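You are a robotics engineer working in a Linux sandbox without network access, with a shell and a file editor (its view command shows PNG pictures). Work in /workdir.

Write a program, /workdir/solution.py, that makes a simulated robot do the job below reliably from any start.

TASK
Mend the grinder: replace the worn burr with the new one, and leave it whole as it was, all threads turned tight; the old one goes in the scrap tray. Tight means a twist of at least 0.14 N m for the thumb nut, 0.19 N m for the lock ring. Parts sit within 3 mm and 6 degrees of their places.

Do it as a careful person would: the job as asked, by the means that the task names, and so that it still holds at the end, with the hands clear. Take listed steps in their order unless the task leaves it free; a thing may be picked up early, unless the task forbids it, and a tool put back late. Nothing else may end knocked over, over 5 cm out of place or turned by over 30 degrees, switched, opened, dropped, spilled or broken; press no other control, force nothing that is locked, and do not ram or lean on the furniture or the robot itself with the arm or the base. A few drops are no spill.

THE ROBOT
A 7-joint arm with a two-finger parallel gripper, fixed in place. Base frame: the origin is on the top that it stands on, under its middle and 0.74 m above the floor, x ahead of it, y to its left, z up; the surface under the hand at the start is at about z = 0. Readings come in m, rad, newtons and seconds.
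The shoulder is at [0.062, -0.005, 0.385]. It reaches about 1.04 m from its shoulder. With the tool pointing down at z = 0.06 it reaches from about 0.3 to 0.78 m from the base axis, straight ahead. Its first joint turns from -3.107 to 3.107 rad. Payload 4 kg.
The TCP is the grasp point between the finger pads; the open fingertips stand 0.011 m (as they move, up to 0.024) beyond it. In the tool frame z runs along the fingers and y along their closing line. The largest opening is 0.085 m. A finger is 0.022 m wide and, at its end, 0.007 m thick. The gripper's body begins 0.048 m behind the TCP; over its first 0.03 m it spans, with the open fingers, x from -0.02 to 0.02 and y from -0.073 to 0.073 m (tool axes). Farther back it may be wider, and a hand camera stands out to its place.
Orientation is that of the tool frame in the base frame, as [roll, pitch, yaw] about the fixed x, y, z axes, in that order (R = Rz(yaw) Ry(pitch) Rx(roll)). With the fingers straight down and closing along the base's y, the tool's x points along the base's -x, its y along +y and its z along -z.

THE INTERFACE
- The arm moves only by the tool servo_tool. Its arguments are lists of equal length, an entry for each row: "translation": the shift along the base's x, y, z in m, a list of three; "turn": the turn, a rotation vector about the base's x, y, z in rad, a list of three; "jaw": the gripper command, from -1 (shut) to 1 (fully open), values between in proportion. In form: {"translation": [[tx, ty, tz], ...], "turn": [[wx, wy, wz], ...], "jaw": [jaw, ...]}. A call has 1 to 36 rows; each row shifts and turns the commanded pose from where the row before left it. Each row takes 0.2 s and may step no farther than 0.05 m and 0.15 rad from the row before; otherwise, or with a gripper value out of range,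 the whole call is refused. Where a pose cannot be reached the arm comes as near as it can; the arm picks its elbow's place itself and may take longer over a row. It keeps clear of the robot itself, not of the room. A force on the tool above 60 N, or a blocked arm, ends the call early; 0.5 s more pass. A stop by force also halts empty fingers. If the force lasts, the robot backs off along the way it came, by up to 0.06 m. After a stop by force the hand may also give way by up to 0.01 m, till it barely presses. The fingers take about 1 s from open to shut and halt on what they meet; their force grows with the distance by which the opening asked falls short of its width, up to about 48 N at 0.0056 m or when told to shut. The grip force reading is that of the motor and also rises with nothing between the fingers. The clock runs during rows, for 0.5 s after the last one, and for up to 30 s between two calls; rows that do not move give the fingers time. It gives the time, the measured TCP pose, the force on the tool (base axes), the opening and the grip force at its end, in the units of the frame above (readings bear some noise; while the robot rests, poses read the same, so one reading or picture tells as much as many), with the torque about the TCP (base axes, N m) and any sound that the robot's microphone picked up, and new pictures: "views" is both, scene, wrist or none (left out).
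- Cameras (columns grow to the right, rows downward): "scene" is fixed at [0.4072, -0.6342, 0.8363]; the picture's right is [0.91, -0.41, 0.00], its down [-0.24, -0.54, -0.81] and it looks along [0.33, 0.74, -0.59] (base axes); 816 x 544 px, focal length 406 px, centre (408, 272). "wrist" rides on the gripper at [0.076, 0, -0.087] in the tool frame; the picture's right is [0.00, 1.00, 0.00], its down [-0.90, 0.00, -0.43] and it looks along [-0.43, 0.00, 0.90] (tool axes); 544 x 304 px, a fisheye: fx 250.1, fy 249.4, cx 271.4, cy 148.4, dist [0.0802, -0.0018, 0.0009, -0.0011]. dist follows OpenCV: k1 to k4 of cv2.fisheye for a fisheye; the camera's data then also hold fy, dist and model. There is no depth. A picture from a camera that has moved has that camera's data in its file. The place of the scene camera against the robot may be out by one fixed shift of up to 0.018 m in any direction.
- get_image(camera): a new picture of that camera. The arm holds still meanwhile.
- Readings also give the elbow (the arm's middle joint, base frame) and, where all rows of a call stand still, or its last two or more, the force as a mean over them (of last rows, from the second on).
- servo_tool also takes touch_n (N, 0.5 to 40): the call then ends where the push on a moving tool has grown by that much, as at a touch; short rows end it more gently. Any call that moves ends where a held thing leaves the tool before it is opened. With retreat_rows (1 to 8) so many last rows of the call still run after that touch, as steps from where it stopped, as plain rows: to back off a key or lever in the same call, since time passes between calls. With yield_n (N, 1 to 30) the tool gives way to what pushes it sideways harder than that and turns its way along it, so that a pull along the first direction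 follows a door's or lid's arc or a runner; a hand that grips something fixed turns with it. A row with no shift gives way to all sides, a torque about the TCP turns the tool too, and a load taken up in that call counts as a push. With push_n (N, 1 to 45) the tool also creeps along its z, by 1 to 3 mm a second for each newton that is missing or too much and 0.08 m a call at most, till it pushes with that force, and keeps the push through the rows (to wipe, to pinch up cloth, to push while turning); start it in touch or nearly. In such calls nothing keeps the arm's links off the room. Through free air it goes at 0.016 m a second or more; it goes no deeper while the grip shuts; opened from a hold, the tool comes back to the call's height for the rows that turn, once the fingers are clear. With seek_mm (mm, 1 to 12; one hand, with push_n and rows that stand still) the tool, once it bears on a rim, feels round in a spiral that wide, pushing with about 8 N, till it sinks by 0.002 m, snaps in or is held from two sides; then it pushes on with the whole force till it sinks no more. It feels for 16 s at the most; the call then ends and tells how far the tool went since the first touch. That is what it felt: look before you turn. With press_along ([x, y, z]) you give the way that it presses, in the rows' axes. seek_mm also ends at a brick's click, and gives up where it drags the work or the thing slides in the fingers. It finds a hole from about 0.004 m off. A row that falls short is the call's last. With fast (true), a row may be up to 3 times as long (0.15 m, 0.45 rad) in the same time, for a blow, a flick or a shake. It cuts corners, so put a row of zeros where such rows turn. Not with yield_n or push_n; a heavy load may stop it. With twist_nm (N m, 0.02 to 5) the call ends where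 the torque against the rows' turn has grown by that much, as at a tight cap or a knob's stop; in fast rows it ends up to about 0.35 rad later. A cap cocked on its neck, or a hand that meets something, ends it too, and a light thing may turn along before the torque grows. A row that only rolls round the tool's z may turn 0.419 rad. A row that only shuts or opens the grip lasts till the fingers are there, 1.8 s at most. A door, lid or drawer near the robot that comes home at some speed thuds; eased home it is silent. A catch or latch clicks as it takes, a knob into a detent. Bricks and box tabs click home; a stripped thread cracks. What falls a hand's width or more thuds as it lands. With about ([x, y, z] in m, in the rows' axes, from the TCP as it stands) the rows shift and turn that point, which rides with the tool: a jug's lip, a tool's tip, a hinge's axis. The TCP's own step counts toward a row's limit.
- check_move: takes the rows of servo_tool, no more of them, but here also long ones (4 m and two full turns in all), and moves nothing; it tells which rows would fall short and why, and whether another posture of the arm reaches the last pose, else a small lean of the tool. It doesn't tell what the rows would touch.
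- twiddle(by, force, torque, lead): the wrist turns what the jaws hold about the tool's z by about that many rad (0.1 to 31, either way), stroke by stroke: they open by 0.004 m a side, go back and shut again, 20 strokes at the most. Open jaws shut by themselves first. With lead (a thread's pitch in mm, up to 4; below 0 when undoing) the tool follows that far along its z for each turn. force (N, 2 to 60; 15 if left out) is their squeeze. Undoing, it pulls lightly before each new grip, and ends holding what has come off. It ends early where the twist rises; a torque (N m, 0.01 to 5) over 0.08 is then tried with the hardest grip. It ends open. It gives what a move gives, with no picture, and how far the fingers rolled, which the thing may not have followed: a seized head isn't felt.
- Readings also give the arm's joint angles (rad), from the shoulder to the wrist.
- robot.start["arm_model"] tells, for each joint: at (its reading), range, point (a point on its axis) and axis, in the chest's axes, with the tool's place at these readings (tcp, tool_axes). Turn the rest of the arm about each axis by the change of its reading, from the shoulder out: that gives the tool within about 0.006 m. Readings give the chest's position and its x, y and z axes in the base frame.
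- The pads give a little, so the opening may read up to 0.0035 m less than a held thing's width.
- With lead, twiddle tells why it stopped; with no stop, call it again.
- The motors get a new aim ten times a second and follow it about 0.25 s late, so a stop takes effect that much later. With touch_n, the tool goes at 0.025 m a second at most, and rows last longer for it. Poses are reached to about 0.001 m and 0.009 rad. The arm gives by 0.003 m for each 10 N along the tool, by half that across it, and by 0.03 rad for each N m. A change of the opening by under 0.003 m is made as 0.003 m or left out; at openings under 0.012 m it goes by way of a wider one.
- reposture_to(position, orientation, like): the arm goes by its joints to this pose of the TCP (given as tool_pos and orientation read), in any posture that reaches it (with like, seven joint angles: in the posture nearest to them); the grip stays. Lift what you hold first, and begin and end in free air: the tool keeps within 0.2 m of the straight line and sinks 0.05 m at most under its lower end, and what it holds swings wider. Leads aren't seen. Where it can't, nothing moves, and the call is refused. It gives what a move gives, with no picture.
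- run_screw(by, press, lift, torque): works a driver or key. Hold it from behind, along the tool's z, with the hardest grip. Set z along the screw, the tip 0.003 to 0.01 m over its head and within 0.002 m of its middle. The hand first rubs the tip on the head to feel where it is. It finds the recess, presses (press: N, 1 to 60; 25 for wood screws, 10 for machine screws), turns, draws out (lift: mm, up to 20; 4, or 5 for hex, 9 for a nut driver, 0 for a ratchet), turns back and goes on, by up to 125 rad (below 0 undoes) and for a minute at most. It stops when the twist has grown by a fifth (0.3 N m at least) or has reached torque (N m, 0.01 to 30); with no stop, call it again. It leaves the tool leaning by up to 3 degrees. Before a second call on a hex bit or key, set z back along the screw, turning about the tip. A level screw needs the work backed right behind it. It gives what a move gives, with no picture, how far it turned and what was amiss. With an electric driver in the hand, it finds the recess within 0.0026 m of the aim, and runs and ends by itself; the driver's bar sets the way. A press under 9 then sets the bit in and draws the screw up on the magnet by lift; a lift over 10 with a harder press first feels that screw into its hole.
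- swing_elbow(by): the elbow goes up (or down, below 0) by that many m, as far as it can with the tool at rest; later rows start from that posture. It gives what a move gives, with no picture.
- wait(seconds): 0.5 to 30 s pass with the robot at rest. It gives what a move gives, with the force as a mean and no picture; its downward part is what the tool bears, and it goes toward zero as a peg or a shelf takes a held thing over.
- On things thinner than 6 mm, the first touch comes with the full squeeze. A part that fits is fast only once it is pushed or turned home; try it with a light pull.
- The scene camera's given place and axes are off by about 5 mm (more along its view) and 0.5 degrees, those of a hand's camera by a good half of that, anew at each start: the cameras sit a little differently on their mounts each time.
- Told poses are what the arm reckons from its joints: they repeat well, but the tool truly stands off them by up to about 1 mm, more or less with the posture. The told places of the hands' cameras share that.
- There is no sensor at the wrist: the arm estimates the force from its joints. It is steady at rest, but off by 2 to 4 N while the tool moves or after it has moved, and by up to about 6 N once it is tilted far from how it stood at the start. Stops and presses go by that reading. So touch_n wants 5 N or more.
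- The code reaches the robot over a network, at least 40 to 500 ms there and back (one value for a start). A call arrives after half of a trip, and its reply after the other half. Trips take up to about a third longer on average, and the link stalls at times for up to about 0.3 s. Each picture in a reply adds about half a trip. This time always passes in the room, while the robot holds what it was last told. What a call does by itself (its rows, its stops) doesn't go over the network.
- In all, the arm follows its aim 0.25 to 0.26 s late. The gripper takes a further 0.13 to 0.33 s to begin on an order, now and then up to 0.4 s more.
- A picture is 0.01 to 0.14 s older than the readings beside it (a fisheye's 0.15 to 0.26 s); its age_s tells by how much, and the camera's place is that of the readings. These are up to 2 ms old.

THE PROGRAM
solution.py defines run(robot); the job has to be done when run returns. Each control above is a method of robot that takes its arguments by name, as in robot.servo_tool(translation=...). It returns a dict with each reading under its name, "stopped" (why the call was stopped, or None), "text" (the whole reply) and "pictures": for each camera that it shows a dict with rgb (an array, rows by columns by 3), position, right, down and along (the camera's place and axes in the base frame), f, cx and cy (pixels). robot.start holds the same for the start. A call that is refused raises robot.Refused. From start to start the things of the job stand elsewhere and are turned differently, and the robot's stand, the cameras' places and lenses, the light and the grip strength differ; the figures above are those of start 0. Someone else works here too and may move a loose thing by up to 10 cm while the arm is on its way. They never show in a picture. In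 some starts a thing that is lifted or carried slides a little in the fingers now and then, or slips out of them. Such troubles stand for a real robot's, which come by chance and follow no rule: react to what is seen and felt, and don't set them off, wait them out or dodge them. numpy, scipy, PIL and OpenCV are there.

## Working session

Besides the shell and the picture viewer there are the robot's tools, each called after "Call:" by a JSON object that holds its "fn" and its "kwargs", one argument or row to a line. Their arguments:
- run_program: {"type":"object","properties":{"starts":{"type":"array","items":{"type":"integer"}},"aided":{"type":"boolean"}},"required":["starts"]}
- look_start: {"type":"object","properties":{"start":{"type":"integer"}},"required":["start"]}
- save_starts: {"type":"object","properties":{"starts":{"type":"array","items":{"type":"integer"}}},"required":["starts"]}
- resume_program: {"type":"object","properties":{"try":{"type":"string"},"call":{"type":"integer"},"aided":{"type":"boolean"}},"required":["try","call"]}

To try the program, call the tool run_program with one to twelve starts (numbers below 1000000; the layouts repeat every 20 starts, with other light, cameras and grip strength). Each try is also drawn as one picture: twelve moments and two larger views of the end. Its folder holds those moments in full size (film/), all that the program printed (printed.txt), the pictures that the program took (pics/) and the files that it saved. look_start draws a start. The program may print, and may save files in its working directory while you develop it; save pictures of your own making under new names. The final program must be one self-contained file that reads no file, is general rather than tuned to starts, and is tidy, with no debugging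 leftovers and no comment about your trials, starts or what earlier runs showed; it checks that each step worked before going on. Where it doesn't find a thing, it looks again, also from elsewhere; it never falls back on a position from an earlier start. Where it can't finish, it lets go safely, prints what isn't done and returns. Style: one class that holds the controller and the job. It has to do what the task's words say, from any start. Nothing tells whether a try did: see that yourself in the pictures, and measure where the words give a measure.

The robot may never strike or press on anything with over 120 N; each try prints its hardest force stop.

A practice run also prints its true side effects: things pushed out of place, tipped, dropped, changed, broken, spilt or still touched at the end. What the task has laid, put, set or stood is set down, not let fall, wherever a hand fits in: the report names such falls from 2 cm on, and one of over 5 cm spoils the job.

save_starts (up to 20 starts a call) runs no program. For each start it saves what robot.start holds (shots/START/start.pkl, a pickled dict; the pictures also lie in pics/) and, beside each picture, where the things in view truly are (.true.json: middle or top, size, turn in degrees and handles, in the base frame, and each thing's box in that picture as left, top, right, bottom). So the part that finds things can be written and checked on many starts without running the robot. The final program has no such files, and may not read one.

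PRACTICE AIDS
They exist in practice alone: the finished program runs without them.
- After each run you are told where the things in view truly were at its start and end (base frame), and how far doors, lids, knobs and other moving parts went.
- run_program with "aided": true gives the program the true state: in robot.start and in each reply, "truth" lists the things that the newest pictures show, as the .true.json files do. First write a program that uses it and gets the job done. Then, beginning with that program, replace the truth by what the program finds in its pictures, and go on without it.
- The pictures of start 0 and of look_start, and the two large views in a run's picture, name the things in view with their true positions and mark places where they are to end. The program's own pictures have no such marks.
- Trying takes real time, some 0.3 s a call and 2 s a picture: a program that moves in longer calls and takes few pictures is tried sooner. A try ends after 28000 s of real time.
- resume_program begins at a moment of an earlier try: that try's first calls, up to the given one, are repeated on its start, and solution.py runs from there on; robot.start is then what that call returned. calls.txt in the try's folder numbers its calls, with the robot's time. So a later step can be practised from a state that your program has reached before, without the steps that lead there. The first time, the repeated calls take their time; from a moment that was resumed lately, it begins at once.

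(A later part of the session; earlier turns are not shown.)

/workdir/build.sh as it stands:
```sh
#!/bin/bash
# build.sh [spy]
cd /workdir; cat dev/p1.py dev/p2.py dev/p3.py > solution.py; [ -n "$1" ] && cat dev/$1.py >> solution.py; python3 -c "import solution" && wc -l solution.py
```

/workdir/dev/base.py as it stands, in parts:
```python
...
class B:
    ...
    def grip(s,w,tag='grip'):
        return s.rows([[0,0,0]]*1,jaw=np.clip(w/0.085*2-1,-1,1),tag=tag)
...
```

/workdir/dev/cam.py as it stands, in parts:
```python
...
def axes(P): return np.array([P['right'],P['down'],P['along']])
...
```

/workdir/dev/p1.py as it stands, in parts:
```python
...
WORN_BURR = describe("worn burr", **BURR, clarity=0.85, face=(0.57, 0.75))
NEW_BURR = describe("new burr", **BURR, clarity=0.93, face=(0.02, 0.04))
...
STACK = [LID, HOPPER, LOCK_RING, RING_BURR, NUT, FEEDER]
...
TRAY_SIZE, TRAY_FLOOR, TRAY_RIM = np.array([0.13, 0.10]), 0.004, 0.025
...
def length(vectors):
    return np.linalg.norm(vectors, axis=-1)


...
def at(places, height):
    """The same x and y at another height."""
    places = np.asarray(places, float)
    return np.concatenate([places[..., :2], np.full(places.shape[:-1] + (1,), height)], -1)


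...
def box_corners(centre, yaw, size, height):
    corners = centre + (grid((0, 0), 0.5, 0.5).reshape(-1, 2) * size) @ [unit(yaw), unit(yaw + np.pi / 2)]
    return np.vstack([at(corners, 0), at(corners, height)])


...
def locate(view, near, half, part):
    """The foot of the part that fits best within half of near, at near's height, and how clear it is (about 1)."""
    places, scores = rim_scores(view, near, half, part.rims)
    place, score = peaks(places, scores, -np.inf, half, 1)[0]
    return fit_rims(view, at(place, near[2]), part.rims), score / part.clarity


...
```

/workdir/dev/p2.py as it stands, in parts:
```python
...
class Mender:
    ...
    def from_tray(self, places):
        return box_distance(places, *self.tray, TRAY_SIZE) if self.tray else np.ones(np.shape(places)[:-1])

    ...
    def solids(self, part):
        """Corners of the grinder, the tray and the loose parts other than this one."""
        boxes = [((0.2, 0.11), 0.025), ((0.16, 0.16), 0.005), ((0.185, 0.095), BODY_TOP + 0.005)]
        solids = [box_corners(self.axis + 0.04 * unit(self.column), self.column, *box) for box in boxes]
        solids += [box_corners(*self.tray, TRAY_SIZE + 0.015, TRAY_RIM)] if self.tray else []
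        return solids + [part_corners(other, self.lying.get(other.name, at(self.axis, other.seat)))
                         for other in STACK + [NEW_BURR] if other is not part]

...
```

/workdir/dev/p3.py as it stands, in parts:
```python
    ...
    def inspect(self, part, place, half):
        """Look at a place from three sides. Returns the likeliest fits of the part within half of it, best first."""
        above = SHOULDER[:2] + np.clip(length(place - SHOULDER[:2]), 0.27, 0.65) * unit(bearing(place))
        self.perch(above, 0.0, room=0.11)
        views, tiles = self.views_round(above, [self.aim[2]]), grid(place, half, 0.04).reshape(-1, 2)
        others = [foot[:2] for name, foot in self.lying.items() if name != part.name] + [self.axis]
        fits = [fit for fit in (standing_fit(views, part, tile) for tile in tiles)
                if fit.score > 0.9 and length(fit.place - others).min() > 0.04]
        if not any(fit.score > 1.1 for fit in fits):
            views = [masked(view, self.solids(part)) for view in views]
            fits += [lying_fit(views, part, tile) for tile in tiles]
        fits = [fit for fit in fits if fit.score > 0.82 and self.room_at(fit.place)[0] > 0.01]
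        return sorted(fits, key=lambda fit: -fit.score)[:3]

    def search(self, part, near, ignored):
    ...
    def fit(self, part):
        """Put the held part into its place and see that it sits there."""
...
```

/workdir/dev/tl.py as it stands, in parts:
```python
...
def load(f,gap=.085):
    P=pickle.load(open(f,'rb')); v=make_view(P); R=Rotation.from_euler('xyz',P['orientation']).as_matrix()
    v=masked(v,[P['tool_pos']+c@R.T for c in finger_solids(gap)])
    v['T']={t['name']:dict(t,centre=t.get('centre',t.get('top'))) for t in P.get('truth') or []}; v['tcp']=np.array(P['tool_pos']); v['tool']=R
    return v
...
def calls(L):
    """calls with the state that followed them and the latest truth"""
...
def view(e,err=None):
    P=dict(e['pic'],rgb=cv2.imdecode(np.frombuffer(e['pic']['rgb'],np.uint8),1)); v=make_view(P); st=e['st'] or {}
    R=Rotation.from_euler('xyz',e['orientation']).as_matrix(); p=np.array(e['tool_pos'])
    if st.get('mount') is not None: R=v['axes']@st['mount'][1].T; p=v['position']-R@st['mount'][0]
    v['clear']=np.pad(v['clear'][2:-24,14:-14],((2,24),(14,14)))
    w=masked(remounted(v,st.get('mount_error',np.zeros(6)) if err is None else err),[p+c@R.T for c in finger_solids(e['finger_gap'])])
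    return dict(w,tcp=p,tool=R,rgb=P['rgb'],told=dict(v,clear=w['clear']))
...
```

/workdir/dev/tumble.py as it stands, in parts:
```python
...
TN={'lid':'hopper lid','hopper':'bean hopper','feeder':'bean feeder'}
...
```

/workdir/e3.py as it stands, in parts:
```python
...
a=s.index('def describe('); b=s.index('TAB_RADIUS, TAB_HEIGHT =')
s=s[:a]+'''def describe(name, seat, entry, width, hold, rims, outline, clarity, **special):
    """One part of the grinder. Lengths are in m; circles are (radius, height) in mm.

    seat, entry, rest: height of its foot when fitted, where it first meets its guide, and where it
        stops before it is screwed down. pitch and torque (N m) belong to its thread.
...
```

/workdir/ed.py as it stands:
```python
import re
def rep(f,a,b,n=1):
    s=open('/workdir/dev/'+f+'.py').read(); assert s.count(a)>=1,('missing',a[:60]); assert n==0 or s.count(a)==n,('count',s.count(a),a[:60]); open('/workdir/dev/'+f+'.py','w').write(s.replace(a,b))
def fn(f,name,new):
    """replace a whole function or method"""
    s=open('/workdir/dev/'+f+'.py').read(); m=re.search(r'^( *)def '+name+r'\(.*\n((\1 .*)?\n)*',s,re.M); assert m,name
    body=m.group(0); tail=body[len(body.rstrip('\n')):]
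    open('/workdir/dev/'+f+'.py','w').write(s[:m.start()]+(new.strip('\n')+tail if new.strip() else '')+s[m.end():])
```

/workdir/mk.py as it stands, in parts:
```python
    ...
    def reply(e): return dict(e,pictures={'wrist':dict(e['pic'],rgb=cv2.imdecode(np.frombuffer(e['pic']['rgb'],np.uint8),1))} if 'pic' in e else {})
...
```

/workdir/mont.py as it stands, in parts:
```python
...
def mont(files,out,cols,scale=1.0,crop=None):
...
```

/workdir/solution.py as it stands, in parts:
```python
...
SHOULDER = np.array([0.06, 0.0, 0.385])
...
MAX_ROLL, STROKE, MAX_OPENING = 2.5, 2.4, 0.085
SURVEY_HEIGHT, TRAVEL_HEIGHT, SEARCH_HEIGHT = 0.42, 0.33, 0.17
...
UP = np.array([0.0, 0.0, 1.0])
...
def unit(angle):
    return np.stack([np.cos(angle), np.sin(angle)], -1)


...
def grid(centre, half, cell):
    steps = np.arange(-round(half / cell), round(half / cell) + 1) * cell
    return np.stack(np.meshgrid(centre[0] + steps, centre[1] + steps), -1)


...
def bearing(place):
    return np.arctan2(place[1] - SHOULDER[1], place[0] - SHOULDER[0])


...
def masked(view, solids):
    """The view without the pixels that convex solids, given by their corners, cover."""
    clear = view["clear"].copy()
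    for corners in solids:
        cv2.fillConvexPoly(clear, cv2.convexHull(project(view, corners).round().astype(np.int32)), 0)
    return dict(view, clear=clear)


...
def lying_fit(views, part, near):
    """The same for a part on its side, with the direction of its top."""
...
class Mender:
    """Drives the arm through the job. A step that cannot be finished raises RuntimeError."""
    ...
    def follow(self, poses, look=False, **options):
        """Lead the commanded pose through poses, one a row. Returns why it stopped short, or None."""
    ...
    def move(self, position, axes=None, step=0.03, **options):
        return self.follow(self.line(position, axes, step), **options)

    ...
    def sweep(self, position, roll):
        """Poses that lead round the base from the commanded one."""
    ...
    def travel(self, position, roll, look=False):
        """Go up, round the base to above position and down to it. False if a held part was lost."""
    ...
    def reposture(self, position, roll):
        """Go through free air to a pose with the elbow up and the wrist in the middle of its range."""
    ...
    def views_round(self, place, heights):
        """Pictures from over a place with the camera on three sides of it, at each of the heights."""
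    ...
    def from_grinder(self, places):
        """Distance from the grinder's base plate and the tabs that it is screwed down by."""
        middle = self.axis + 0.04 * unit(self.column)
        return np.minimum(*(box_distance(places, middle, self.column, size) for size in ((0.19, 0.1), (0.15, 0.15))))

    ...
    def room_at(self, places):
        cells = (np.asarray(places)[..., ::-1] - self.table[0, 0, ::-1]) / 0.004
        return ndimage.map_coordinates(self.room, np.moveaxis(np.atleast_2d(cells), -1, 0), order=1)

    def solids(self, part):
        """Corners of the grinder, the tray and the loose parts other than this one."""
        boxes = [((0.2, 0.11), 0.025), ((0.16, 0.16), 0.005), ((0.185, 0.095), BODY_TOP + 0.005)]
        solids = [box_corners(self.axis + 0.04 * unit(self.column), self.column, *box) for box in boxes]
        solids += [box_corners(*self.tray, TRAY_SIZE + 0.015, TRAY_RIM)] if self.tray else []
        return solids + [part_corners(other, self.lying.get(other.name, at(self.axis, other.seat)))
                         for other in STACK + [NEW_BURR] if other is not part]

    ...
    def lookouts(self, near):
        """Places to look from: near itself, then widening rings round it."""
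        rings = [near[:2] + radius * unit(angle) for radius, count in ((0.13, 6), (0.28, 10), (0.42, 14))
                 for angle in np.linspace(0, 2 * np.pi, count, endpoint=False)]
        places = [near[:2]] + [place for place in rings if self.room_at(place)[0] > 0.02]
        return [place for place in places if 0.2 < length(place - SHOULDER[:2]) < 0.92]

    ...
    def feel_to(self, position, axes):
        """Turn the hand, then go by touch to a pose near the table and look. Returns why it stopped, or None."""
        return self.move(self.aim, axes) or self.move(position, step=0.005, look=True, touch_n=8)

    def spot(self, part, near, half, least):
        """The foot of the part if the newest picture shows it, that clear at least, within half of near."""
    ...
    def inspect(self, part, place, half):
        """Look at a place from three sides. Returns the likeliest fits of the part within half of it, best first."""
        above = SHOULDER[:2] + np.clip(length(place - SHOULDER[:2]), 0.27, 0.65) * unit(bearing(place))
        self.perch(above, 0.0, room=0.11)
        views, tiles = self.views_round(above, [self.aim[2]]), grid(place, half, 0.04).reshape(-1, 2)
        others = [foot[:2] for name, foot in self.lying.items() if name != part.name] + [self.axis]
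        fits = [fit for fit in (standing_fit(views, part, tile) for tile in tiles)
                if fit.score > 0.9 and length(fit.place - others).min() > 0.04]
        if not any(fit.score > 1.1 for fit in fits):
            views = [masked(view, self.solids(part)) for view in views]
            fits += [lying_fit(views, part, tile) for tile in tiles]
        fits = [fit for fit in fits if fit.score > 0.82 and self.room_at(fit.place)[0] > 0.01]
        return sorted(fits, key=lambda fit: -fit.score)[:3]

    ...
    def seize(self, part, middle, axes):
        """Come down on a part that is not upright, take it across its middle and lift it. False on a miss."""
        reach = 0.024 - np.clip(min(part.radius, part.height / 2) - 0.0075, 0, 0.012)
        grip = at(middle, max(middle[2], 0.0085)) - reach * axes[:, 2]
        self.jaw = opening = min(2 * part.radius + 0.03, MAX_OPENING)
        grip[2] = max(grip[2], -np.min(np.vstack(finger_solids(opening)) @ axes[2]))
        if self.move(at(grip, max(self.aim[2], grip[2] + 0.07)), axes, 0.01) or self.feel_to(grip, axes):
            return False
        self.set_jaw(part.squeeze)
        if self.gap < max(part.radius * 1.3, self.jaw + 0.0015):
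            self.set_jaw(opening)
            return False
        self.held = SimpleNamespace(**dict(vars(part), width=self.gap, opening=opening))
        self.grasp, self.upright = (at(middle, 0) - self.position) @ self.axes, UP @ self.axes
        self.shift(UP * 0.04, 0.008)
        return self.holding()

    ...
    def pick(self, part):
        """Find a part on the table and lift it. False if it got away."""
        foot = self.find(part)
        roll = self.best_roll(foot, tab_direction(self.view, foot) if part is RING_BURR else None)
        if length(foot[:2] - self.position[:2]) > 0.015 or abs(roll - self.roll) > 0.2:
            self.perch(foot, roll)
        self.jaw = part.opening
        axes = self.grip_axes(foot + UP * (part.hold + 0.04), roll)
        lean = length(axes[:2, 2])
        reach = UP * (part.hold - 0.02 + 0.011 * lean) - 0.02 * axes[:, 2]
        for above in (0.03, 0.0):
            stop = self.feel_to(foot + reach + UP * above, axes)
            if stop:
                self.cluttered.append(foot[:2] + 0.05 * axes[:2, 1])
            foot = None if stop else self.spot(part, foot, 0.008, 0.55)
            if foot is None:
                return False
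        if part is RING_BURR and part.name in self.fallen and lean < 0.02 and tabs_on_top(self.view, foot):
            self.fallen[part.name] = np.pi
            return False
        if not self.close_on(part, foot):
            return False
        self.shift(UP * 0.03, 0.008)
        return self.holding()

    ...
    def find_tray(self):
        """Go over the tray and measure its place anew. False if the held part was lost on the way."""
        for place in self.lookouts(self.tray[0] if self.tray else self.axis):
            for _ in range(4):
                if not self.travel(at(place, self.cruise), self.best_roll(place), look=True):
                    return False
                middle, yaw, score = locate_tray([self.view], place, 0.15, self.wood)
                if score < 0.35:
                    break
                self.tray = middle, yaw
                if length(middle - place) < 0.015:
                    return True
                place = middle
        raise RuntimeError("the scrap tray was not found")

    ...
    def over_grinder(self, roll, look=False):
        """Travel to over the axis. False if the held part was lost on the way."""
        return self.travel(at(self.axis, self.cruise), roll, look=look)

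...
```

View /workdir/v/a.png

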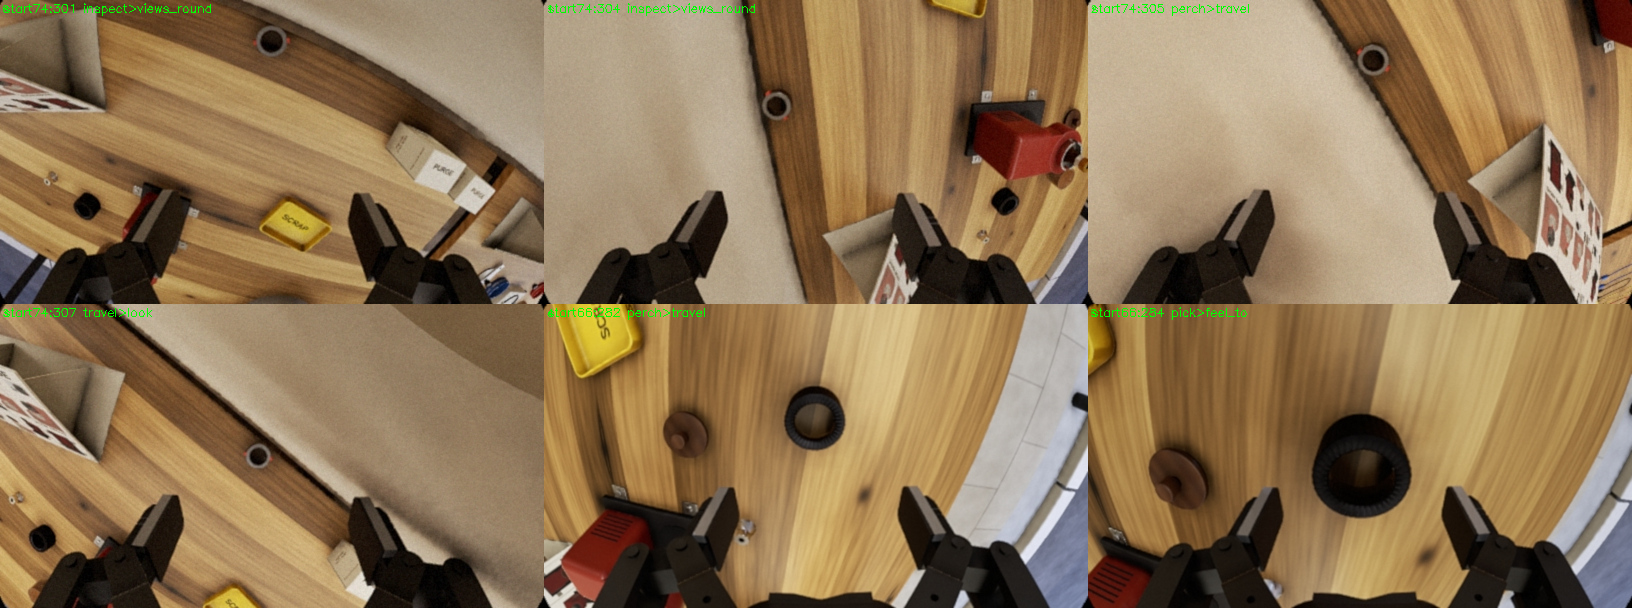

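View /workdir/runs/025_start74/film.png

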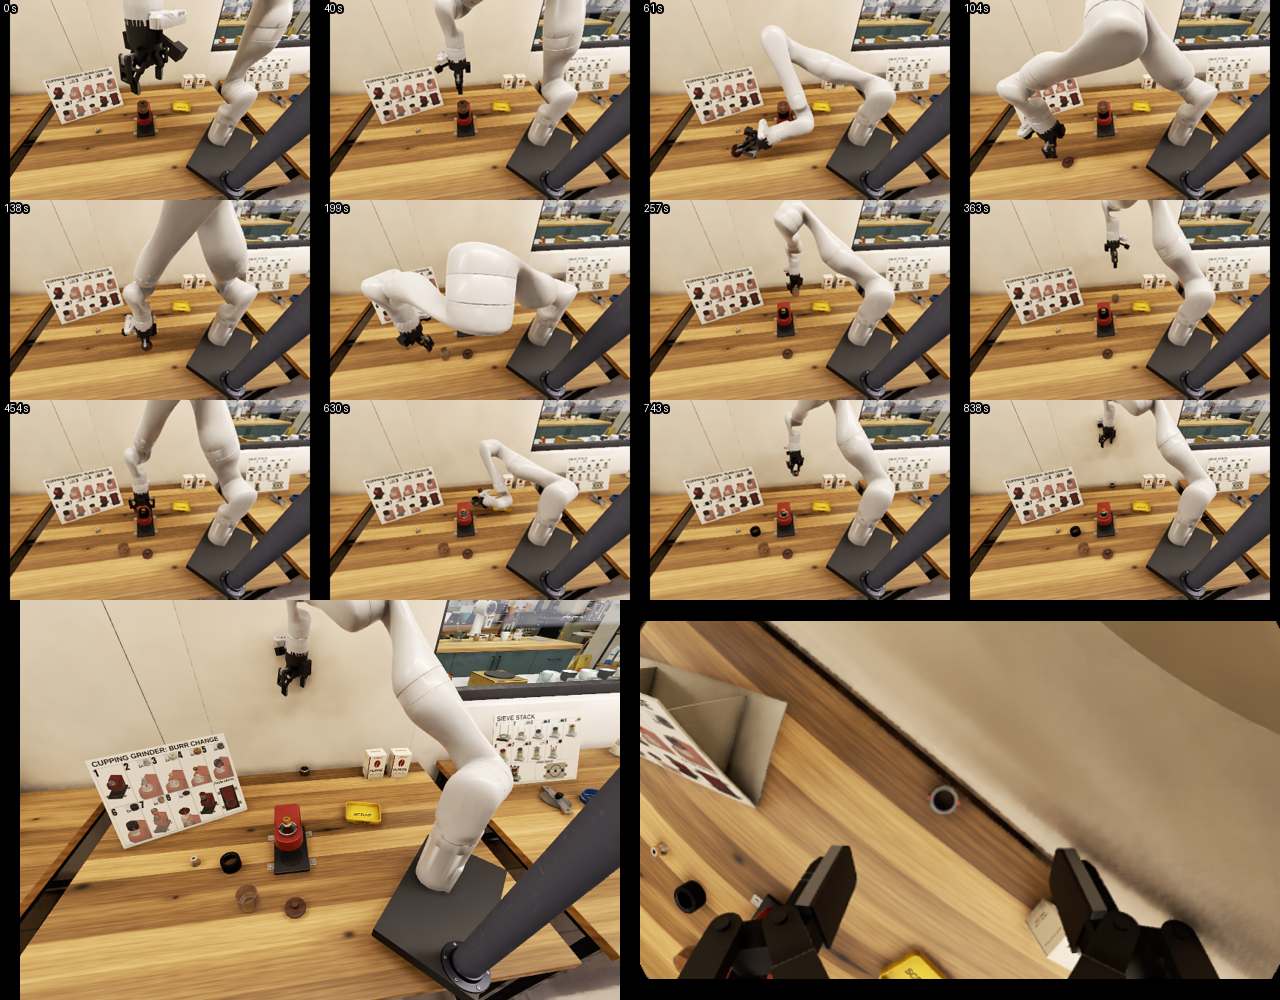

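```bash
cd /workdir
cat > t12.py <<'E'
from dev.tl import *
import p1
P={p.name:p for p in STACK+[NEW_BURR,WORN_BURR]}; D=[]
for run in sys.argv[1:]:
    try: C=calls(log(run))
    except Exception: continue
    for e in C:
        for r in e['rets']:
            if r['name']=='spot' and 'pic' in e:
                t=e['now'].get(TN.get(r['args'][0],r['args'][0]))
                if t and t['tilt']<3 and t['foot_top_z'][0]<.006 and length(np.array(t['centre'][:2])-e['tool_pos'][:2])<.12:
                    v=view(e); v.pop('told'); v['image']=v.pop('rgb'); D.append((run,e['n'],r['args'][0],v,at(t['centre'],0)))
pickle.dump(D,open('v/spots.pkl','wb')); print(len(D))
E
python3 t12.py $(ls runs | grep -E '^0(19|20|24|25)_start[0-9]+$'); cat > t13.py <<'E'
from dev.tl import *
P={p.name:p for p in STACK+[NEW_BURR,WORN_BURR]}; R={}
for run,n,name,v,f in pickle.load(open('v/spots.pkl','rb')):
    p=P[name]; v['image']=np.float32(v['image']); z=v['tcp'][2]; k='far' if z>.15 else 'mid' if z>p.hold+.015 else 'near'
    foot,s=locate(v,f,.008,p); R.setdefault((name,k),[]).append((round(s,2),round(1000*length(foot-f),1),run[2:3]+run[9:]))
for k in sorted(R): a=sorted(R[k]); print(k,len(a),'med',a[len(a)//2][0],'maxerr',max(x[1] for x in a),*['%.2f/%.1f/%s'%x for x in a[:7]])
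E
python3 t13.py
```

```text
705
('feeder', 'far') 27 med 1.01 maxerr 2.1 0.98/0.2/924 0.98/0.5/048 0.99/0.6/931 0.99/1.3/036 0.99/1.5/023 1.00/0.5/936 1.00/0.6/930
('feeder', 'mid') 25 med 0.97 maxerr 1.7 0.95/0.2/924 0.95/1.7/036 0.96/0.5/936 0.96/0.6/921 0.96/0.8/565 0.96/0.8/923 0.96/1.1/925
('feeder', 'near') 24 med 0.95 maxerr 1.8 0.90/1.8/036 0.91/0.6/924 0.91/0.7/923 0.92/0.4/048 0.92/0.6/921 0.92/0.8/936 0.93/1.7/023
('hopper', 'far') 35 med 1.22 maxerr 5.1 1.04/1.2/921 1.08/0.9/929 1.09/1.4/023 1.14/1.0/464 1.16/5.1/471 1.17/1.6/932 1.17/2.8/053
('hopper', 'mid') 35 med 1.02 maxerr 3.4 0.85/3.4/566 0.88/1.2/921 0.89/1.7/464 0.94/1.0/935 0.95/2.3/023 0.97/0.9/461 0.97/1.2/932
('hopper', 'near') 34 med 0.97 maxerr 2.6 0.63/2.3/566 0.75/1.1/921 0.78/0.9/936 0.80/0.3/464 0.80/0.5/574 0.80/2.6/038 0.82/1.1/935
('lid', 'far') 40 med 1.12 maxerr 2.8 0.97/2.8/574 1.00/1.4/037 1.03/0.6/561 1.04/1.8/468 1.05/1.2/034 1.05/2.8/474 1.06/2.8/474
('lid', 'mid') 39 med 1.15 maxerr 2.6 0.58/2.6/053 0.88/1.3/561 0.89/1.2/566 0.90/1.2/566 0.91/1.3/468 0.94/2.4/574 0.98/0.5/037
('lid', 'near') 37 med 1.13 maxerr 2.4 0.76/1.4/468 0.83/1.4/561 0.88/2.4/574 0.89/2.1/566 0.90/1.5/474 0.91/2.3/566 0.96/0.8/921
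('lock ring', 'far') 41 med 1.04 maxerr 2.2 0.98/0.8/037 0.99/0.5/925 1.00/0.5/566 1.00/0.6/929 1.01/0.3/566 1.01/0.6/566 1.01/0.7/464
('lock ring', 'mid') 40 med 0.95 maxerr 2.1 0.50/1.5/566 0.51/1.5/566 0.52/1.5/566 0.52/1.8/566 0.53/1.3/566 0.68/1.3/461 0.87/0.7/921
('lock ring', 'near') 35 med 0.83 maxerr 2.0 0.71/0.9/921 0.71/1.6/461 0.72/0.7/562 0.72/1.2/936 0.72/1.3/936 0.73/1.1/053 0.74/0.6/929
('new burr', 'far') 69 med 1.03 maxerr 2.5 0.82/0.8/566 0.87/0.4/562 0.89/0.4/926 0.90/0.2/925 0.93/0.2/926 0.94/1.4/932 0.95/1.3/037
('new burr', 'mid') 33 med 1.0 maxerr 1.7 0.51/0.7/059 0.56/0.8/059 0.59/1.1/059 0.87/0.8/931 0.88/1.7/565 0.89/0.2/925 0.89/0.2/926
('new burr', 'near') 29 med 0.97 maxerr 1.7 0.82/1.7/059 0.86/0.8/931 0.89/1.2/923 0.89/1.4/565 0.90/1.1/023 0.93/0.2/926 0.93/0.2/929
('ring burr', 'far') 30 med 1.07 maxerr 2.0 0.99/1.1/036 1.00/1.8/935 1.01/0.7/038 1.03/0.6/931 1.03/0.7/926 1.04/0.6/925 1.04/0.9/565
('ring burr', 'mid') 29 med 1.02 maxerr 1.9 0.96/0.9/931 0.97/0.3/048 0.98/0.9/932 0.98/1.4/932 1.00/0.4/925 1.00/0.7/037 1.00/1.1/038
('ring burr', 'near') 28 med 1.01 maxerr 1.6 0.91/1.1/921 0.95/1.4/036 0.96/0.9/038 0.97/0.6/925 0.98/0.2/924 0.98/0.3/048 0.98/0.3/931
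('thumb nut', 'far') 24 med 1.05 maxerr 2.0 0.92/1.6/935 0.97/0.7/929 0.98/0.7/565 0.99/0.9/936 1.02/0.3/038 1.02/1.2/921 1.04/0.8/048
('thumb nut', 'mid') 24 med 1.06 maxerr 1.5 0.94/0.8/036 0.94/1.5/936 0.99/1.1/935 1.00/0.8/565 1.02/0.8/921 1.04/0.5/931 1.04/0.9/048
('thumb nut', 'near') 24 med 1.07 maxerr 1.7 0.90/1.5/936 0.96/0.5/036 0.97/0.9/935 1.00/1.0/565 1.02/0.6/930 1.02/1.1/050 1.02/1.1/053
('worn burr', 'far') 1 med 1.02 maxerr 1.4 1.02/1.4/565
('worn burr', 'mid') 1 med 1.07 maxerr 1.5 1.07/1.5/565
('worn burr', 'near') 1 med 1.08 maxerr 1.4 1.08/1.4/565
```

```bash
cd /workdir && cat > e8.py <<'E'
from ed import *
fn('p3','perch','''    def vantage(self, place):
        """The point nearest to a place at which the upright hand is free to turn."""
        in_reach = np.abs(length(self.table - SHOULDER[:2]) - 0.47) < 0.2
        free = self.table[in_reach & (self.room > 0.11) & (self.from_grinder(self.table) > 0.055)]
        if not len(free):
            raise RuntimeError("there is no room on the table")
        return free[length(free - place[:2]).argmin()]

    def perch(self, place, roll):
        """Look down at a place from its vantage point, with open fingers."""
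        above, self.jaw = at(self.vantage(place), SEARCH_HEIGHT), MAX_OPENING
        if length(above - self.position) < 0.015:
            self.follow(self.sweep(above, roll), look=True)
            return
        twisted = np.any(np.abs(self.reply["joint angles"])[[2, 4]] > [1.6, 1.3])
        if twisted or self.room_at([point[:2] for point, _ in self.sweep(above, roll)]).min() < 0.1:
            self.over_grinder(0.0)
        if twisted:
            self.reposture(self.aim, 0.0)
        self.travel(above, roll, look=True)
''')
rep('p3','''        above = SHOULDER[:2] + np.clip(length(place - SHOULDER[:2]), 0.27, 0.65) * unit(bearing(place))
        self.perch(above, 0.0, room=0.11)
        views, tiles = self.views_round(above, [self.aim[2]]), grid(place, half, 0.04).reshape(-1, 2)
''','''        self.perch(place, 0.0)
        views, tiles = self.views_round(self.aim, [SEARCH_HEIGHT]), grid(place, half, 0.04).reshape(-1, 2)
''')
rep('p3','''        if length(foot[:2] - self.position[:2]) > 0.015 or abs(roll - self.roll) > 0.2:
''','''        if length(self.vantage(foot) - self.position[:2]) > 0.015 or abs(roll - self.roll) > 0.2:
''')
rep('p3','''            stop = self.feel_to(foot + reach + UP * above, axes)
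            if stop:
                self.cluttered.append(foot[:2] + 0.05 * axes[:2, 1])
            foot = None if stop else self.spot(part, foot, 0.008, 0.55)
            if foot is None:
                return False
''','''            if self.feel_to(foot + reach + UP * above, axes):
                self.cluttered.append(foot[:2] + 0.05 * axes[:2, 1])
                return False
            seen, score = locate(self.view, foot, 0.008, part)
            if score < np.interp(length(seen - foot), [0.001, 0.004], [0.3, 0.55]):
                return False
            foot = seen
''')
rep('p3','''        if self.move(at(grip, max(self.aim[2], grip[2] + 0.07)), axes, 0.01) or self.feel_to(grip, axes):
''','''        if self.feel_to(grip + UP * 0.07, axes) or self.feel_to(grip, axes):
''')
rep('p3','''        for place in self.lookouts(self.tray[0] if self.tray else self.axis):
''','''        for place in map(self.vantage, self.lookouts(self.tray[0] if self.tray else self.axis)):
''')
E
python3 e8.py; ./build.sh spy
cat > t14.py <<'E'
from dev.tl import *
import solution as S
P={p.name:p for p in S.STACK+[S.NEW_BURR,S.WORN_BURR]}
run,name,a=sys.argv[1],sys.argv[2],int(sys.argv[3]); p=P[name]
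C=calls(log(run)); E=[e for e in C[a:] if 'pic' in e and e['stack'][-2:]==['inspect','views_round']]; L=[]
for k in range(0,len(E)-2,3):
    e=E[k]; m=S.Mender.__new__(S.Mender); vars(m).update(e['st']); m.lying=e['rets'][0]['lying']; c=np.array(C[-1]['T'][TN.get(name,name)]['centre'][:2])
    if length(c-e['tool_pos'][:2])>.13: continue
    vs=[view(f) for f in E[k:k+3]]; ms=[masked(v,m.solids(p)) for v in vs]
    print(e['n'],np.array(e['tool_pos']),c,'plain %.2f masked %.2f'%(S.lying_fit(vs,p,c).score,S.lying_fit(ms,p,c).score),[round(float(x[0]),2) for r in E[k+2]['rets'] if r['name']=='inspect' for x in r['ret']])
    if len(L)<6: L+=[u8(v['rgb']*(.5+.5*v['clear'][...,None])) for v in ms]
mont(L,'v/a.png',3)
E
python3 t14.py 025_start61 'ring burr' 337
```

```text
1309 solution.py
340 [ 0.62 -0.04  0.17] [0.61 0.07] plain 1.15 masked 0.00 []
354 [0.68 0.07 0.17] [0.61 0.07] plain 1.42 masked 0.96 [1.0, 0.96]
361 [0.61 0.07 0.17] [0.61 0.07] plain 1.30 masked 0.86 [0.87]
368 [0.55 0.07 0.17] [0.61 0.07] plain 1.52 masked 1.11 [1.14]
399 [0.7  0.1  0.17] [0.61 0.07] plain 1.48 masked 1.06 []
```

View /workdir/v/a.png

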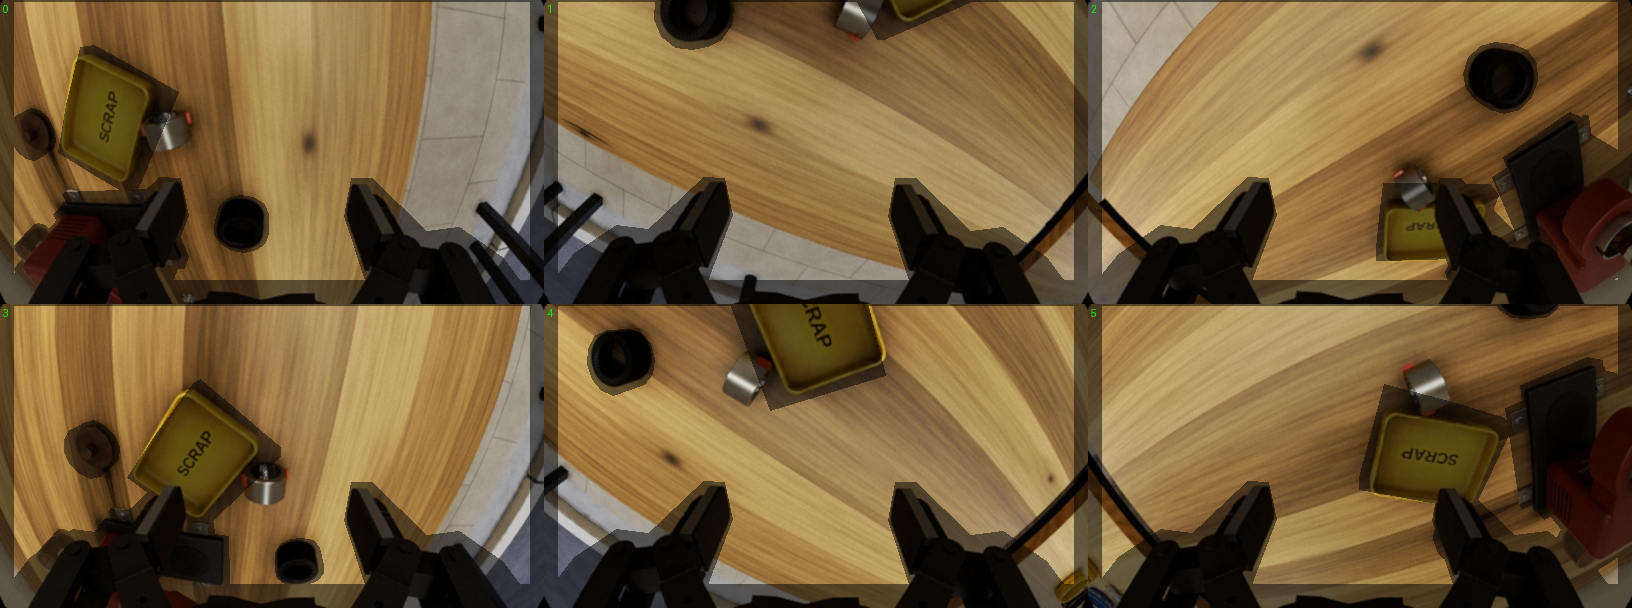

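```bash
cd /workdir && cat > e9.py <<'E'
from ed import *
rep('p2','''        solids += [box_corners(*self.tray, TRAY_SIZE + 0.015, TRAY_RIM)] if self.tray else []
''','')
rep('p2','Corners of the grinder, the tray and the loose parts other than this one.','Corners of the grinder and of the parts other than this one.')
rep('p3','''            fits += [lying_fit(views, part, tile) for tile in tiles]
        fits = [fit for fit in fits if fit.score > 0.82 and self.room_at(fit.place)[0] > 0.01]
        return sorted(fits, key=lambda fit: -fit.score)[:3]
''','''            fits += [fit for fit in (lying_fit(views, part, tile) for tile in tiles)
                     if fit.score > 0.82 and self.from_tray(fit.place) > 0.008]
        return sorted((fit for fit in fits if self.room_at(fit.place)[0] > 0.01), key=lambda fit: -fit.score)[:3]
''')
E
grep -c "def vantage" dev/p3.py; python3 e9.py; ./build.sh spy
```

```text
1
1308 solution.py
```

Call:
{"fn": "run_program", "kwargs": {
  "starts": [200,201,202,203,204,205,206,207,208,209,210,211],
  "aided": true
}}

```text
start 200: the program ran to its end; ended at 1322 s after 735 calls; force stops 0; side effects: none; picture: runs/026_start200/film.png
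truly, at the start (base frame, m): new burr middle [0.38, -0.059, 0.013], turned 11.0 degrees; lock ring middle [0.39, 0.12, 0.153], turned 0.0 degrees; bean hopper middle [0.39, 0.12, 0.192], turned 0.0 degrees; hopper lid middle [0.39, 0.12, 0.23], turned 0.0 degrees; scrap tray top [0.679, 0.204, 0.004], turned -6.0 degrees; leaflet middle [0.014, 0.361, 0.133], turned -9.0 degrees
truly, at the end (base frame, m): lock ring middle [0.39, 0.12, 0.153], turned 106.0 degrees; bean hopper middle [0.39, 0.12, 0.192], turned 0.0 degrees; hopper lid middle [0.391, 0.12, 0.23], turned -5.0 degrees; worn burr middle [0.679, 0.204, 0.017], turned 18.0 degrees; scrap tray top [0.679, 0.204, 0.004], turned -6.0 degrees; scrap tray middle [0.679, 0.204, 0.013], turned -6.0 degrees
The grinder is whole with its new burr, and the worn one is in the scrap tray.

start 201: the program ran to its end; ended at 1073 s after 543 calls; force stops 0; side effects: none; picture: runs/026_start201/film.png
truly, at the start (base frame, m): new burr middle [0.256, 0.14, 0.013], turned 137.0 degrees; lock ring middle [0.44, 0.17, 0.153], turned 0.0 degrees; bean hopper middle [0.44, 0.17, 0.192], turned 0.0 degrees; hopper lid middle [0.44, 0.17, 0.23], turned 0.0 degrees; scrap tray top [0.622, 0.147, 0.004], turned -35.0 degrees
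truly, at the end (base frame, m): lock ring middle [0.44, 0.17, 0.153], turned 89.0 degrees; bean hopper middle [0.44, 0.17, 0.192], turned -2.0 degrees; hopper lid middle [0.44, 0.17, 0.23], turned -3.0 degrees; worn burr middle [0.62, 0.146, 0.017], turned 14.0 degrees; scrap tray top [0.622, 0.147, 0.004], turned -35.0 degrees; scrap tray middle [0.622, 0.147, 0.013], turned -35.0 degrees
The grinder is whole with its new burr, and the worn one is in the scrap tray.

start 202: the program ran to its end; ended at 1225 s after 618 calls; force stops 0; side effects: none; picture: runs/026_start202/film.png
truly, at the start (base frame, m): new burr middle [0.46, 0.164, 0.013], turned -57.0 degrees; lock ring middle [0.44, 0.27, 0.153], turned 0.0 degrees; bean hopper middle [0.44, 0.27, 0.192], turned 0.0 degrees; hopper lid middle [0.44, 0.27, 0.23], turned 0.0 degrees; scrap tray top [0.604, 0.43, 0.004], turned 28.0 degrees
truly, at the end (base frame, m): lock ring middle [0.44, 0.27, 0.153], turned 105.0 degrees; bean hopper middle [0.44, 0.27, 0.192], turned 0.0 degrees; hopper lid middle [0.44, 0.27, 0.23], turned 1.0 degrees; worn burr middle [0.604, 0.43, 0.017], turned 38.0 degrees; scrap tray top [0.604, 0.43, 0.004], turned 28.0 degrees; scrap tray middle [0.604, 0.43, 0.013], turned 28.0 degrees
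The grinder is whole with its new burr, and the worn one is in the scrap tray.

start 203: the program ran to its end; ended at 1133 s after 582 calls; force stops 0; side effects: none; picture: runs/026_start203/film.png
truly, at the start (base frame, m): new burr middle [0.377, 0.083, 0.013], turned -110.0 degrees; lock ring middle [0.34, 0.22, 0.153], turned 0.0 degrees; bean hopper middle [0.34, 0.22, 0.192], turned 0.0 degrees; hopper lid middle [0.34, 0.22, 0.23], turned 0.0 degrees; scrap tray top [0.573, 0.205, 0.004], turned 32.0 degrees
truly, at the end (base frame, m): lock ring middle [0.34, 0.22, 0.153], turned 65.0 degrees; bean hopper middle [0.34, 0.22, 0.192], turned 3.0 degrees; hopper lid middle [0.34, 0.22, 0.23], turned 4.0 degrees; worn burr middle [0.572, 0.204, 0.017], turned 21.0 degrees; scrap tray top [0.573, 0.205, 0.004], turned 32.0 degrees; scrap tray middle [0.573, 0.205, 0.013], turned 32.0 degrees
The grinder is whole with its new burr, and the worn one is in the scrap tray.

start 204: the program ran to its end; ended at 1286 s after 566 calls; force stops 0; side effects: none; picture: runs/026_start204/film.png
truly, at the start (base frame, m): new burr middle [0.404, 0.096, 0.013], turned -132.0 degrees; lock ring middle [0.502, -0.12, 0.153], turned -45.0 degrees; bean hopper middle [0.502, -0.12, 0.192], turned -45.0 degrees; hopper lid middle [0.502, -0.12, 0.23], turned -45.0 degrees; scrap tray top [0.726, -0.323, 0.004], turned -37.0 degrees
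truly, at the end (base frame, m): lock ring middle [0.502, -0.12, 0.153], turned 61.0 degrees; bean hopper middle [0.502, -0.12, 0.192], turned -45.0 degrees; hopper lid middle [0.502, -0.119, 0.23], turned -44.0 degrees; worn burr middle [0.725, -0.319, 0.017], turned -170.0 degrees; scrap tray top [0.726, -0.323, 0.004], turned -37.0 degrees; scrap tray middle [0.726, -0.323, 0.013], turned -37.0 degrees
The grinder is whole with its new burr, and the worn one is in the scrap tray.

start 205: the program ran to its end; ended at 1082 s after 584 calls; force stops 0; side effects: none; picture: runs/026_start205/film.png
truly, at the start (base frame, m): new burr middle [0.1, -0.239, 0.013], turned 124.0 degrees; lock ring middle [0.17, -0.39, 0.153], turned -90.0 degrees; bean hopper middle [0.17, -0.39, 0.192], turned -90.0 degrees; hopper lid middle [0.17, -0.39, 0.23], turned -90.0 degrees; scrap tray top [0.337, -0.61, 0.004], turned -127.0 degrees
truly, at the end (base frame, m): lock ring middle [0.17, -0.39, 0.153], turned 7.0 degrees; bean hopper middle [0.17, -0.39, 0.192], turned -95.0 degrees; hopper lid middle [0.17, -0.39, 0.23], turned -96.0 degrees; worn burr middle [0.338, -0.607, 0.017], turned -66.0 degrees; scrap tray top [0.337, -0.61, 0.004], turned -127.0 degrees; scrap tray middle [0.337, -0.61, 0.013], turned -127.0 degrees
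The grinder is whole with its new burr, and the worn one is in the scrap tray.

start 206: the program ran to its end; ended at 1111 s after 551 calls; force stops 0; side effects: none; picture: runs/026_start206/film.png
truly, at the start (base frame, m): new burr middle [0.389, 0.167, 0.013], turned -77.0 degrees; lock ring middle [0.34, 0.27, 0.153], turned 0.0 degrees; bean hopper middle [0.34, 0.27, 0.192], turned 0.0 degrees; hopper lid middle [0.34, 0.27, 0.23], turned 0.0 degrees; scrap tray top [0.659, 0.369, 0.004], turned 25.0 degrees
truly, at the end (base frame, m): lock ring middle [0.34, 0.27, 0.153], turned 69.0 degrees; bean hopper middle [0.34, 0.27, 0.192], turned -67.0 degrees; hopper lid middle [0.34, 0.27, 0.23], turned 5.0 degrees; worn burr middle [0.66, 0.37, 0.017], turned 32.0 degrees; scrap tray top [0.659, 0.369, 0.004], turned 25.0 degrees
The grinder is whole with its new burr, and the worn one is in the scrap tray.

start 207: the program ran to its end; ended at 1194 s after 583 calls; force stops 0; side effects: none; picture: runs/026_start207/film.png
truly, at the start (base frame, m): new burr middle [0.397, 0.192, 0.013], turned -23.0 degrees; lock ring middle [0.54, 0.17, 0.153], turned 0.0 degrees; bean hopper middle [0.54, 0.17, 0.192], turned 0.0 degrees; hopper lid middle [0.54, 0.17, 0.23], turned 0.0 degrees; scrap tray top [0.831, 0.263, 0.004], turned -5.0 degrees
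truly, at the end (base frame, m): lock ring middle [0.54, 0.17, 0.153], turned 165.0 degrees; bean hopper middle [0.54, 0.17, 0.192], turned -3.0 degrees; hopper lid middle [0.54, 0.17, 0.23], turned -3.0 degrees; worn burr middle [0.831, 0.259, 0.017], turned 17.0 degrees; scrap tray top [0.831, 0.263, 0.004], turned -5.0 degrees; scrap tray middle [0.831, 0.263, 0.013], turned -5.0 degrees
The grinder is whole with its new burr, and the worn one is in the scrap tray.

start 208: the program ran to its end; ended at 1051 s after 567 calls; force stops 0; side effects: none; picture: runs/026_start208/film.png
truly, at the start (base frame, m): new burr middle [0.357, 0.26, 0.013], turned 81.0 degrees; lock ring middle [0.49, 0.12, 0.153], turned 0.0 degrees; bean hopper middle [0.49, 0.12, 0.192], turned 0.0 degrees; hopper lid middle [0.49, 0.12, 0.23], turned 0.0 degrees; scrap tray top [0.744, 0.262, 0.004], turned -20.0 degrees
truly, at the end (base frame, m): lock ring middle [0.49, 0.12, 0.153], turned 104.0 degrees; bean hopper middle [0.49, 0.12, 0.192], turned -5.0 degrees; hopper lid middle [0.49, 0.12, 0.23], turned -6.0 degrees; worn burr middle [0.741, 0.264, 0.017], turned 21.0 degrees; scrap tray top [0.744, 0.262, 0.004], turned -20.0 degrees; scrap tray middle [0.744, 0.262, 0.013], turned -20.0 degrees
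The grinder is whole with its new burr, and the worn one is in the scrap tray.

start 209: the program ran to its end; ended at 1094 s after 570 calls; force stops 0; side effects: none; picture: runs/026_start209/film.png
truly, at the start (base frame, m): new burr middle [0.375, 0.206, 0.013], turned -175.0 degrees; lock ring middle [0.54, 0.17, 0.153], turned 0.0 degrees; bean hopper middle [0.54, 0.17, 0.192], turned 0.0 degrees; hopper lid middle [0.54, 0.17, 0.23], turned 0.0 degrees; scrap tray top [0.754, 0.169, 0.004], turned -24.0 degrees
truly, at the end (base frame, m): lock ring middle [0.54, 0.17, 0.153], turned 106.0 degrees; bean hopper middle [0.54, 0.17, 0.192], turned -5.0 degrees; hopper lid middle [0.54, 0.17, 0.23], turned -6.0 degrees; worn burr middle [0.752, 0.17, 0.017], turned 14.0 degrees; scrap tray top [0.754, 0.169, 0.004], turned -24.0 degrees; scrap tray middle [0.754, 0.169, 0.013], turned -24.0 degrees
The grinder is whole with its new burr, and the worn one is in the scrap tray.

start 210: the program ran to its end; ended at 1030 s after 530 calls; force stops 0; side effects: none; picture: runs/026_start210/film.png
truly, at the start (base frame, m): new burr middle [0.014, 0.696, 0.013], turned 81.0 degrees; lock ring middle [0.22, 0.51, 0.153], turned -90.0 degrees; bean hopper middle [0.22, 0.51, 0.192], turned -90.0 degrees; hopper lid middle [0.22, 0.51, 0.23], turned -90.0 degrees; scrap tray top [0.343, 0.364, 0.004], turned -75.0 degrees
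truly, at the end (base frame, m): lock ring middle [0.22, 0.51, 0.153], turned 15.0 degrees; bean hopper middle [0.22, 0.51, 0.192], turned -86.0 degrees; hopper lid middle [0.22, 0.51, 0.23], turned -85.0 degrees; worn burr middle [0.344, 0.366, 0.017], turned 155.0 degrees; scrap tray top [0.343, 0.364, 0.004], turned -75.0 degrees; scrap tray middle [0.343, 0.364, 0.013], turned -75.0 degrees
The grinder is whole with its new burr, and the worn one is in the scrap tray.

start 211: the program ran to its end; ended at 1253 s after 576 calls; force stops 0; side effects: none; picture: runs/026_start211/film.png
truly, at the start (base frame, m): new burr middle [0.262, 0.193, 0.013], turned -31.0 degrees; lock ring middle [0.39, 0.27, 0.153], turned 0.0 degrees; bean hopper middle [0.39, 0.27, 0.192], turned 0.0 degrees; hopper lid middle [0.39, 0.27, 0.23], turned 0.0 degrees; scrap tray top [0.547, 0.271, 0.004], turned -8.0 degrees; leaflet middle [0.12, 0.523, 0.133], turned -17.0 degrees
truly, at the end (base frame, m): lock ring middle [0.39, 0.27, 0.153], turned 106.0 degrees; bean hopper middle [0.39, 0.27, 0.192], turned 3.0 degrees; hopper lid middle [0.39, 0.27, 0.23], turned 4.0 degrees; worn burr middle [0.546, 0.27, 0.017], turned 38.0 degrees; scrap tray top [0.547, 0.271, 0.004], turned -8.0 degrees; scrap tray middle [0.547, 0.271, 0.013], turned -8.0 degrees; leaflet middle [0.12, 0.523, 0.133], turned -17.0 degrees
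The grinder is whole with its new burr, and the worn one is in the scrap tray.
```

```bash
cd /workdir; for i in 1 2 3; do cp dev/p$i.py keep/p${i}_026.py; done; cat > diag.py <<'E'
"""diag.py RUNS: anything unusual"""
from dev.tl import *
from collections import Counter
for run in sys.argv[1:]:
    C=calls(log(run)); out=[]; tries=0; prev=None; nud=0; strokes=0
    for e in C:
        st=e['stack']
        if st[-2:]==['insert','ease_down'] and prev!=st: tries+=1
        if st and st[-1]=='tighten': nud+=1
        prev=st
        if e['stopped'] and 'as much as was asked' not in e['stopped'] and 'twist' not in e['stopped'] or 'out of reach' in e['text']: out.append(f"{e['n']}:!{(e['stopped'] or '  reach').split(': ')[-1][:22]}@{st[-1]}")
        elif e['stopped'] and st[-1] in('feel_to','ease_down'): out.append(f"{e['n']}:touch@{st[-2]}")
        for r in e['rets']:
            nm=r['args'][0] if r['args'] and isinstance(r['args'][0],str) else ''
            if r['name']=='insert':
                if tries>1: out.append(f"{e['n']}:insert {nm} x{tries}")
                tries=0
            if r['name']=='tighten': out.append(f"T{nud}{'' if r['ret'] else '-'}"); nud=0
            elif r['name'] in('search','stand_up','on_grinder'): out.append(f"{e['n']}:{r['name']} {nm}"+(' None' if r['ret'] is None else ''))
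            elif r['name'] in('pick','fit','park','scrap','take_off','screw_down','close_on','insert','glance') and (r['ret'] is None or isinstance(r['ret'],(bool,np.bool_)) and not r['ret']): out.append(f"{e['n']}:{r['name']} {nm} F")
    F=max((length(np.array(e['wrist_force'])),e['n'],e['stack'][-1]) for e in C[1:])
    print(run[4:],'Fmax %.0f@%d %s |'%F,', '.join(out))
E
python3 diag.py $(ls runs | grep -E '^026_start[0-9]+$')
```

```text
start200 Fmax 13@620 shift | 374:!the torque grew by the@stroke, T8-, 409:!the torque grew by the@stroke, T8, 466:pick lock ring F, T8-, 541:!the torque grew by the@stroke, T6, 616:touch@insert, 653:touch@insert, 660:touch@insert, 667:touch@insert, 681:insert hopper x12, 681:insert hopper F, 681:fit hopper F
start201 Fmax 6@169 stroke | 244:fit new burr F, 355:!the torque grew by the@stroke, 400:!the torque grew by the@stroke, T3, 484:!the torque grew by the@stroke, T3
start202 Fmax 6@93 shift | 376:!the torque grew by the@stroke, T8-, 406:!the torque grew by the@stroke, T3, 467:!the held thing left th@ease_down, 469:insert ring burr x4, 469:insert ring burr F, 469:fit ring burr F, 473:on_grinder ring burr, 507:insert ring burr x2, 556:!the torque grew by the@stroke, T4
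start203 Fmax 6@65 stroke | 319:!the torque grew by the@stroke, 344:!the torque grew by the@stroke, 379:!the torque grew by the@stroke, T8-, 409:!the torque grew by the@stroke, T8-, 439:!the torque grew by the@stroke, T3, 523:!the torque grew by the@stroke, T3
start204 Fmax 5@124 stroke | 348:!the torque grew by the@stroke, 353:!the torque grew by the@stroke, 358:!the torque grew by the@stroke, T4, 465:!the torque grew by the@stroke, T8-, 500:!the torque grew by the@stroke, T5
start205 Fmax 5@474 stroke | 227:!the held thing left th@shift, 227:take_off worn burr F, 231:on_grinder worn burr, 255:fit new burr F, 290:on_grinder new burr, 410:!the torque grew by the@stroke, T3, T8-, 519:!the torque grew by the@stroke, T5
start206 Fmax 5@371 stroke | 321:!the torque grew by the@stroke, 331:!the torque grew by the@stroke, 391:!the torque grew by the@stroke, T3, 475:!the torque grew by the@stroke, T6, 501:pick hopper F
start207 Fmax 5@163 stroke | 356:!the torque grew by the@stroke, 381:!the torque grew by the@stroke, T8-, 426:!the torque grew by the@stroke, T3, 468:pick lock ring F, 518:!the torque grew by the@stroke, T5
start208 Fmax 6@366 stroke | 336:!the torque grew by the@stroke, 346:!the torque grew by the@stroke, 351:!the torque grew by the@stroke, 361:!the torque grew by the@stroke, 396:!the torque grew by the@stroke, T3, T8-, 505:!the torque grew by the@stroke, T4
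start209 Fmax 24@169 stroke | 173:!the held thing left th@set_jaw, 321:search thumb nut, 415:!the torque grew by the@stroke, T3, 499:!the torque grew by the@stroke, T7
start210 Fmax 5@302 shift | 380:!the torque grew by the@stroke, T3, 464:!the torque grew by the@stroke, T5
start211 Fmax 6@60 stroke | 329:insert feeder x5, 427:!the torque grew by the@stroke, T3, 511:!the torque grew by the@stroke, T5
```

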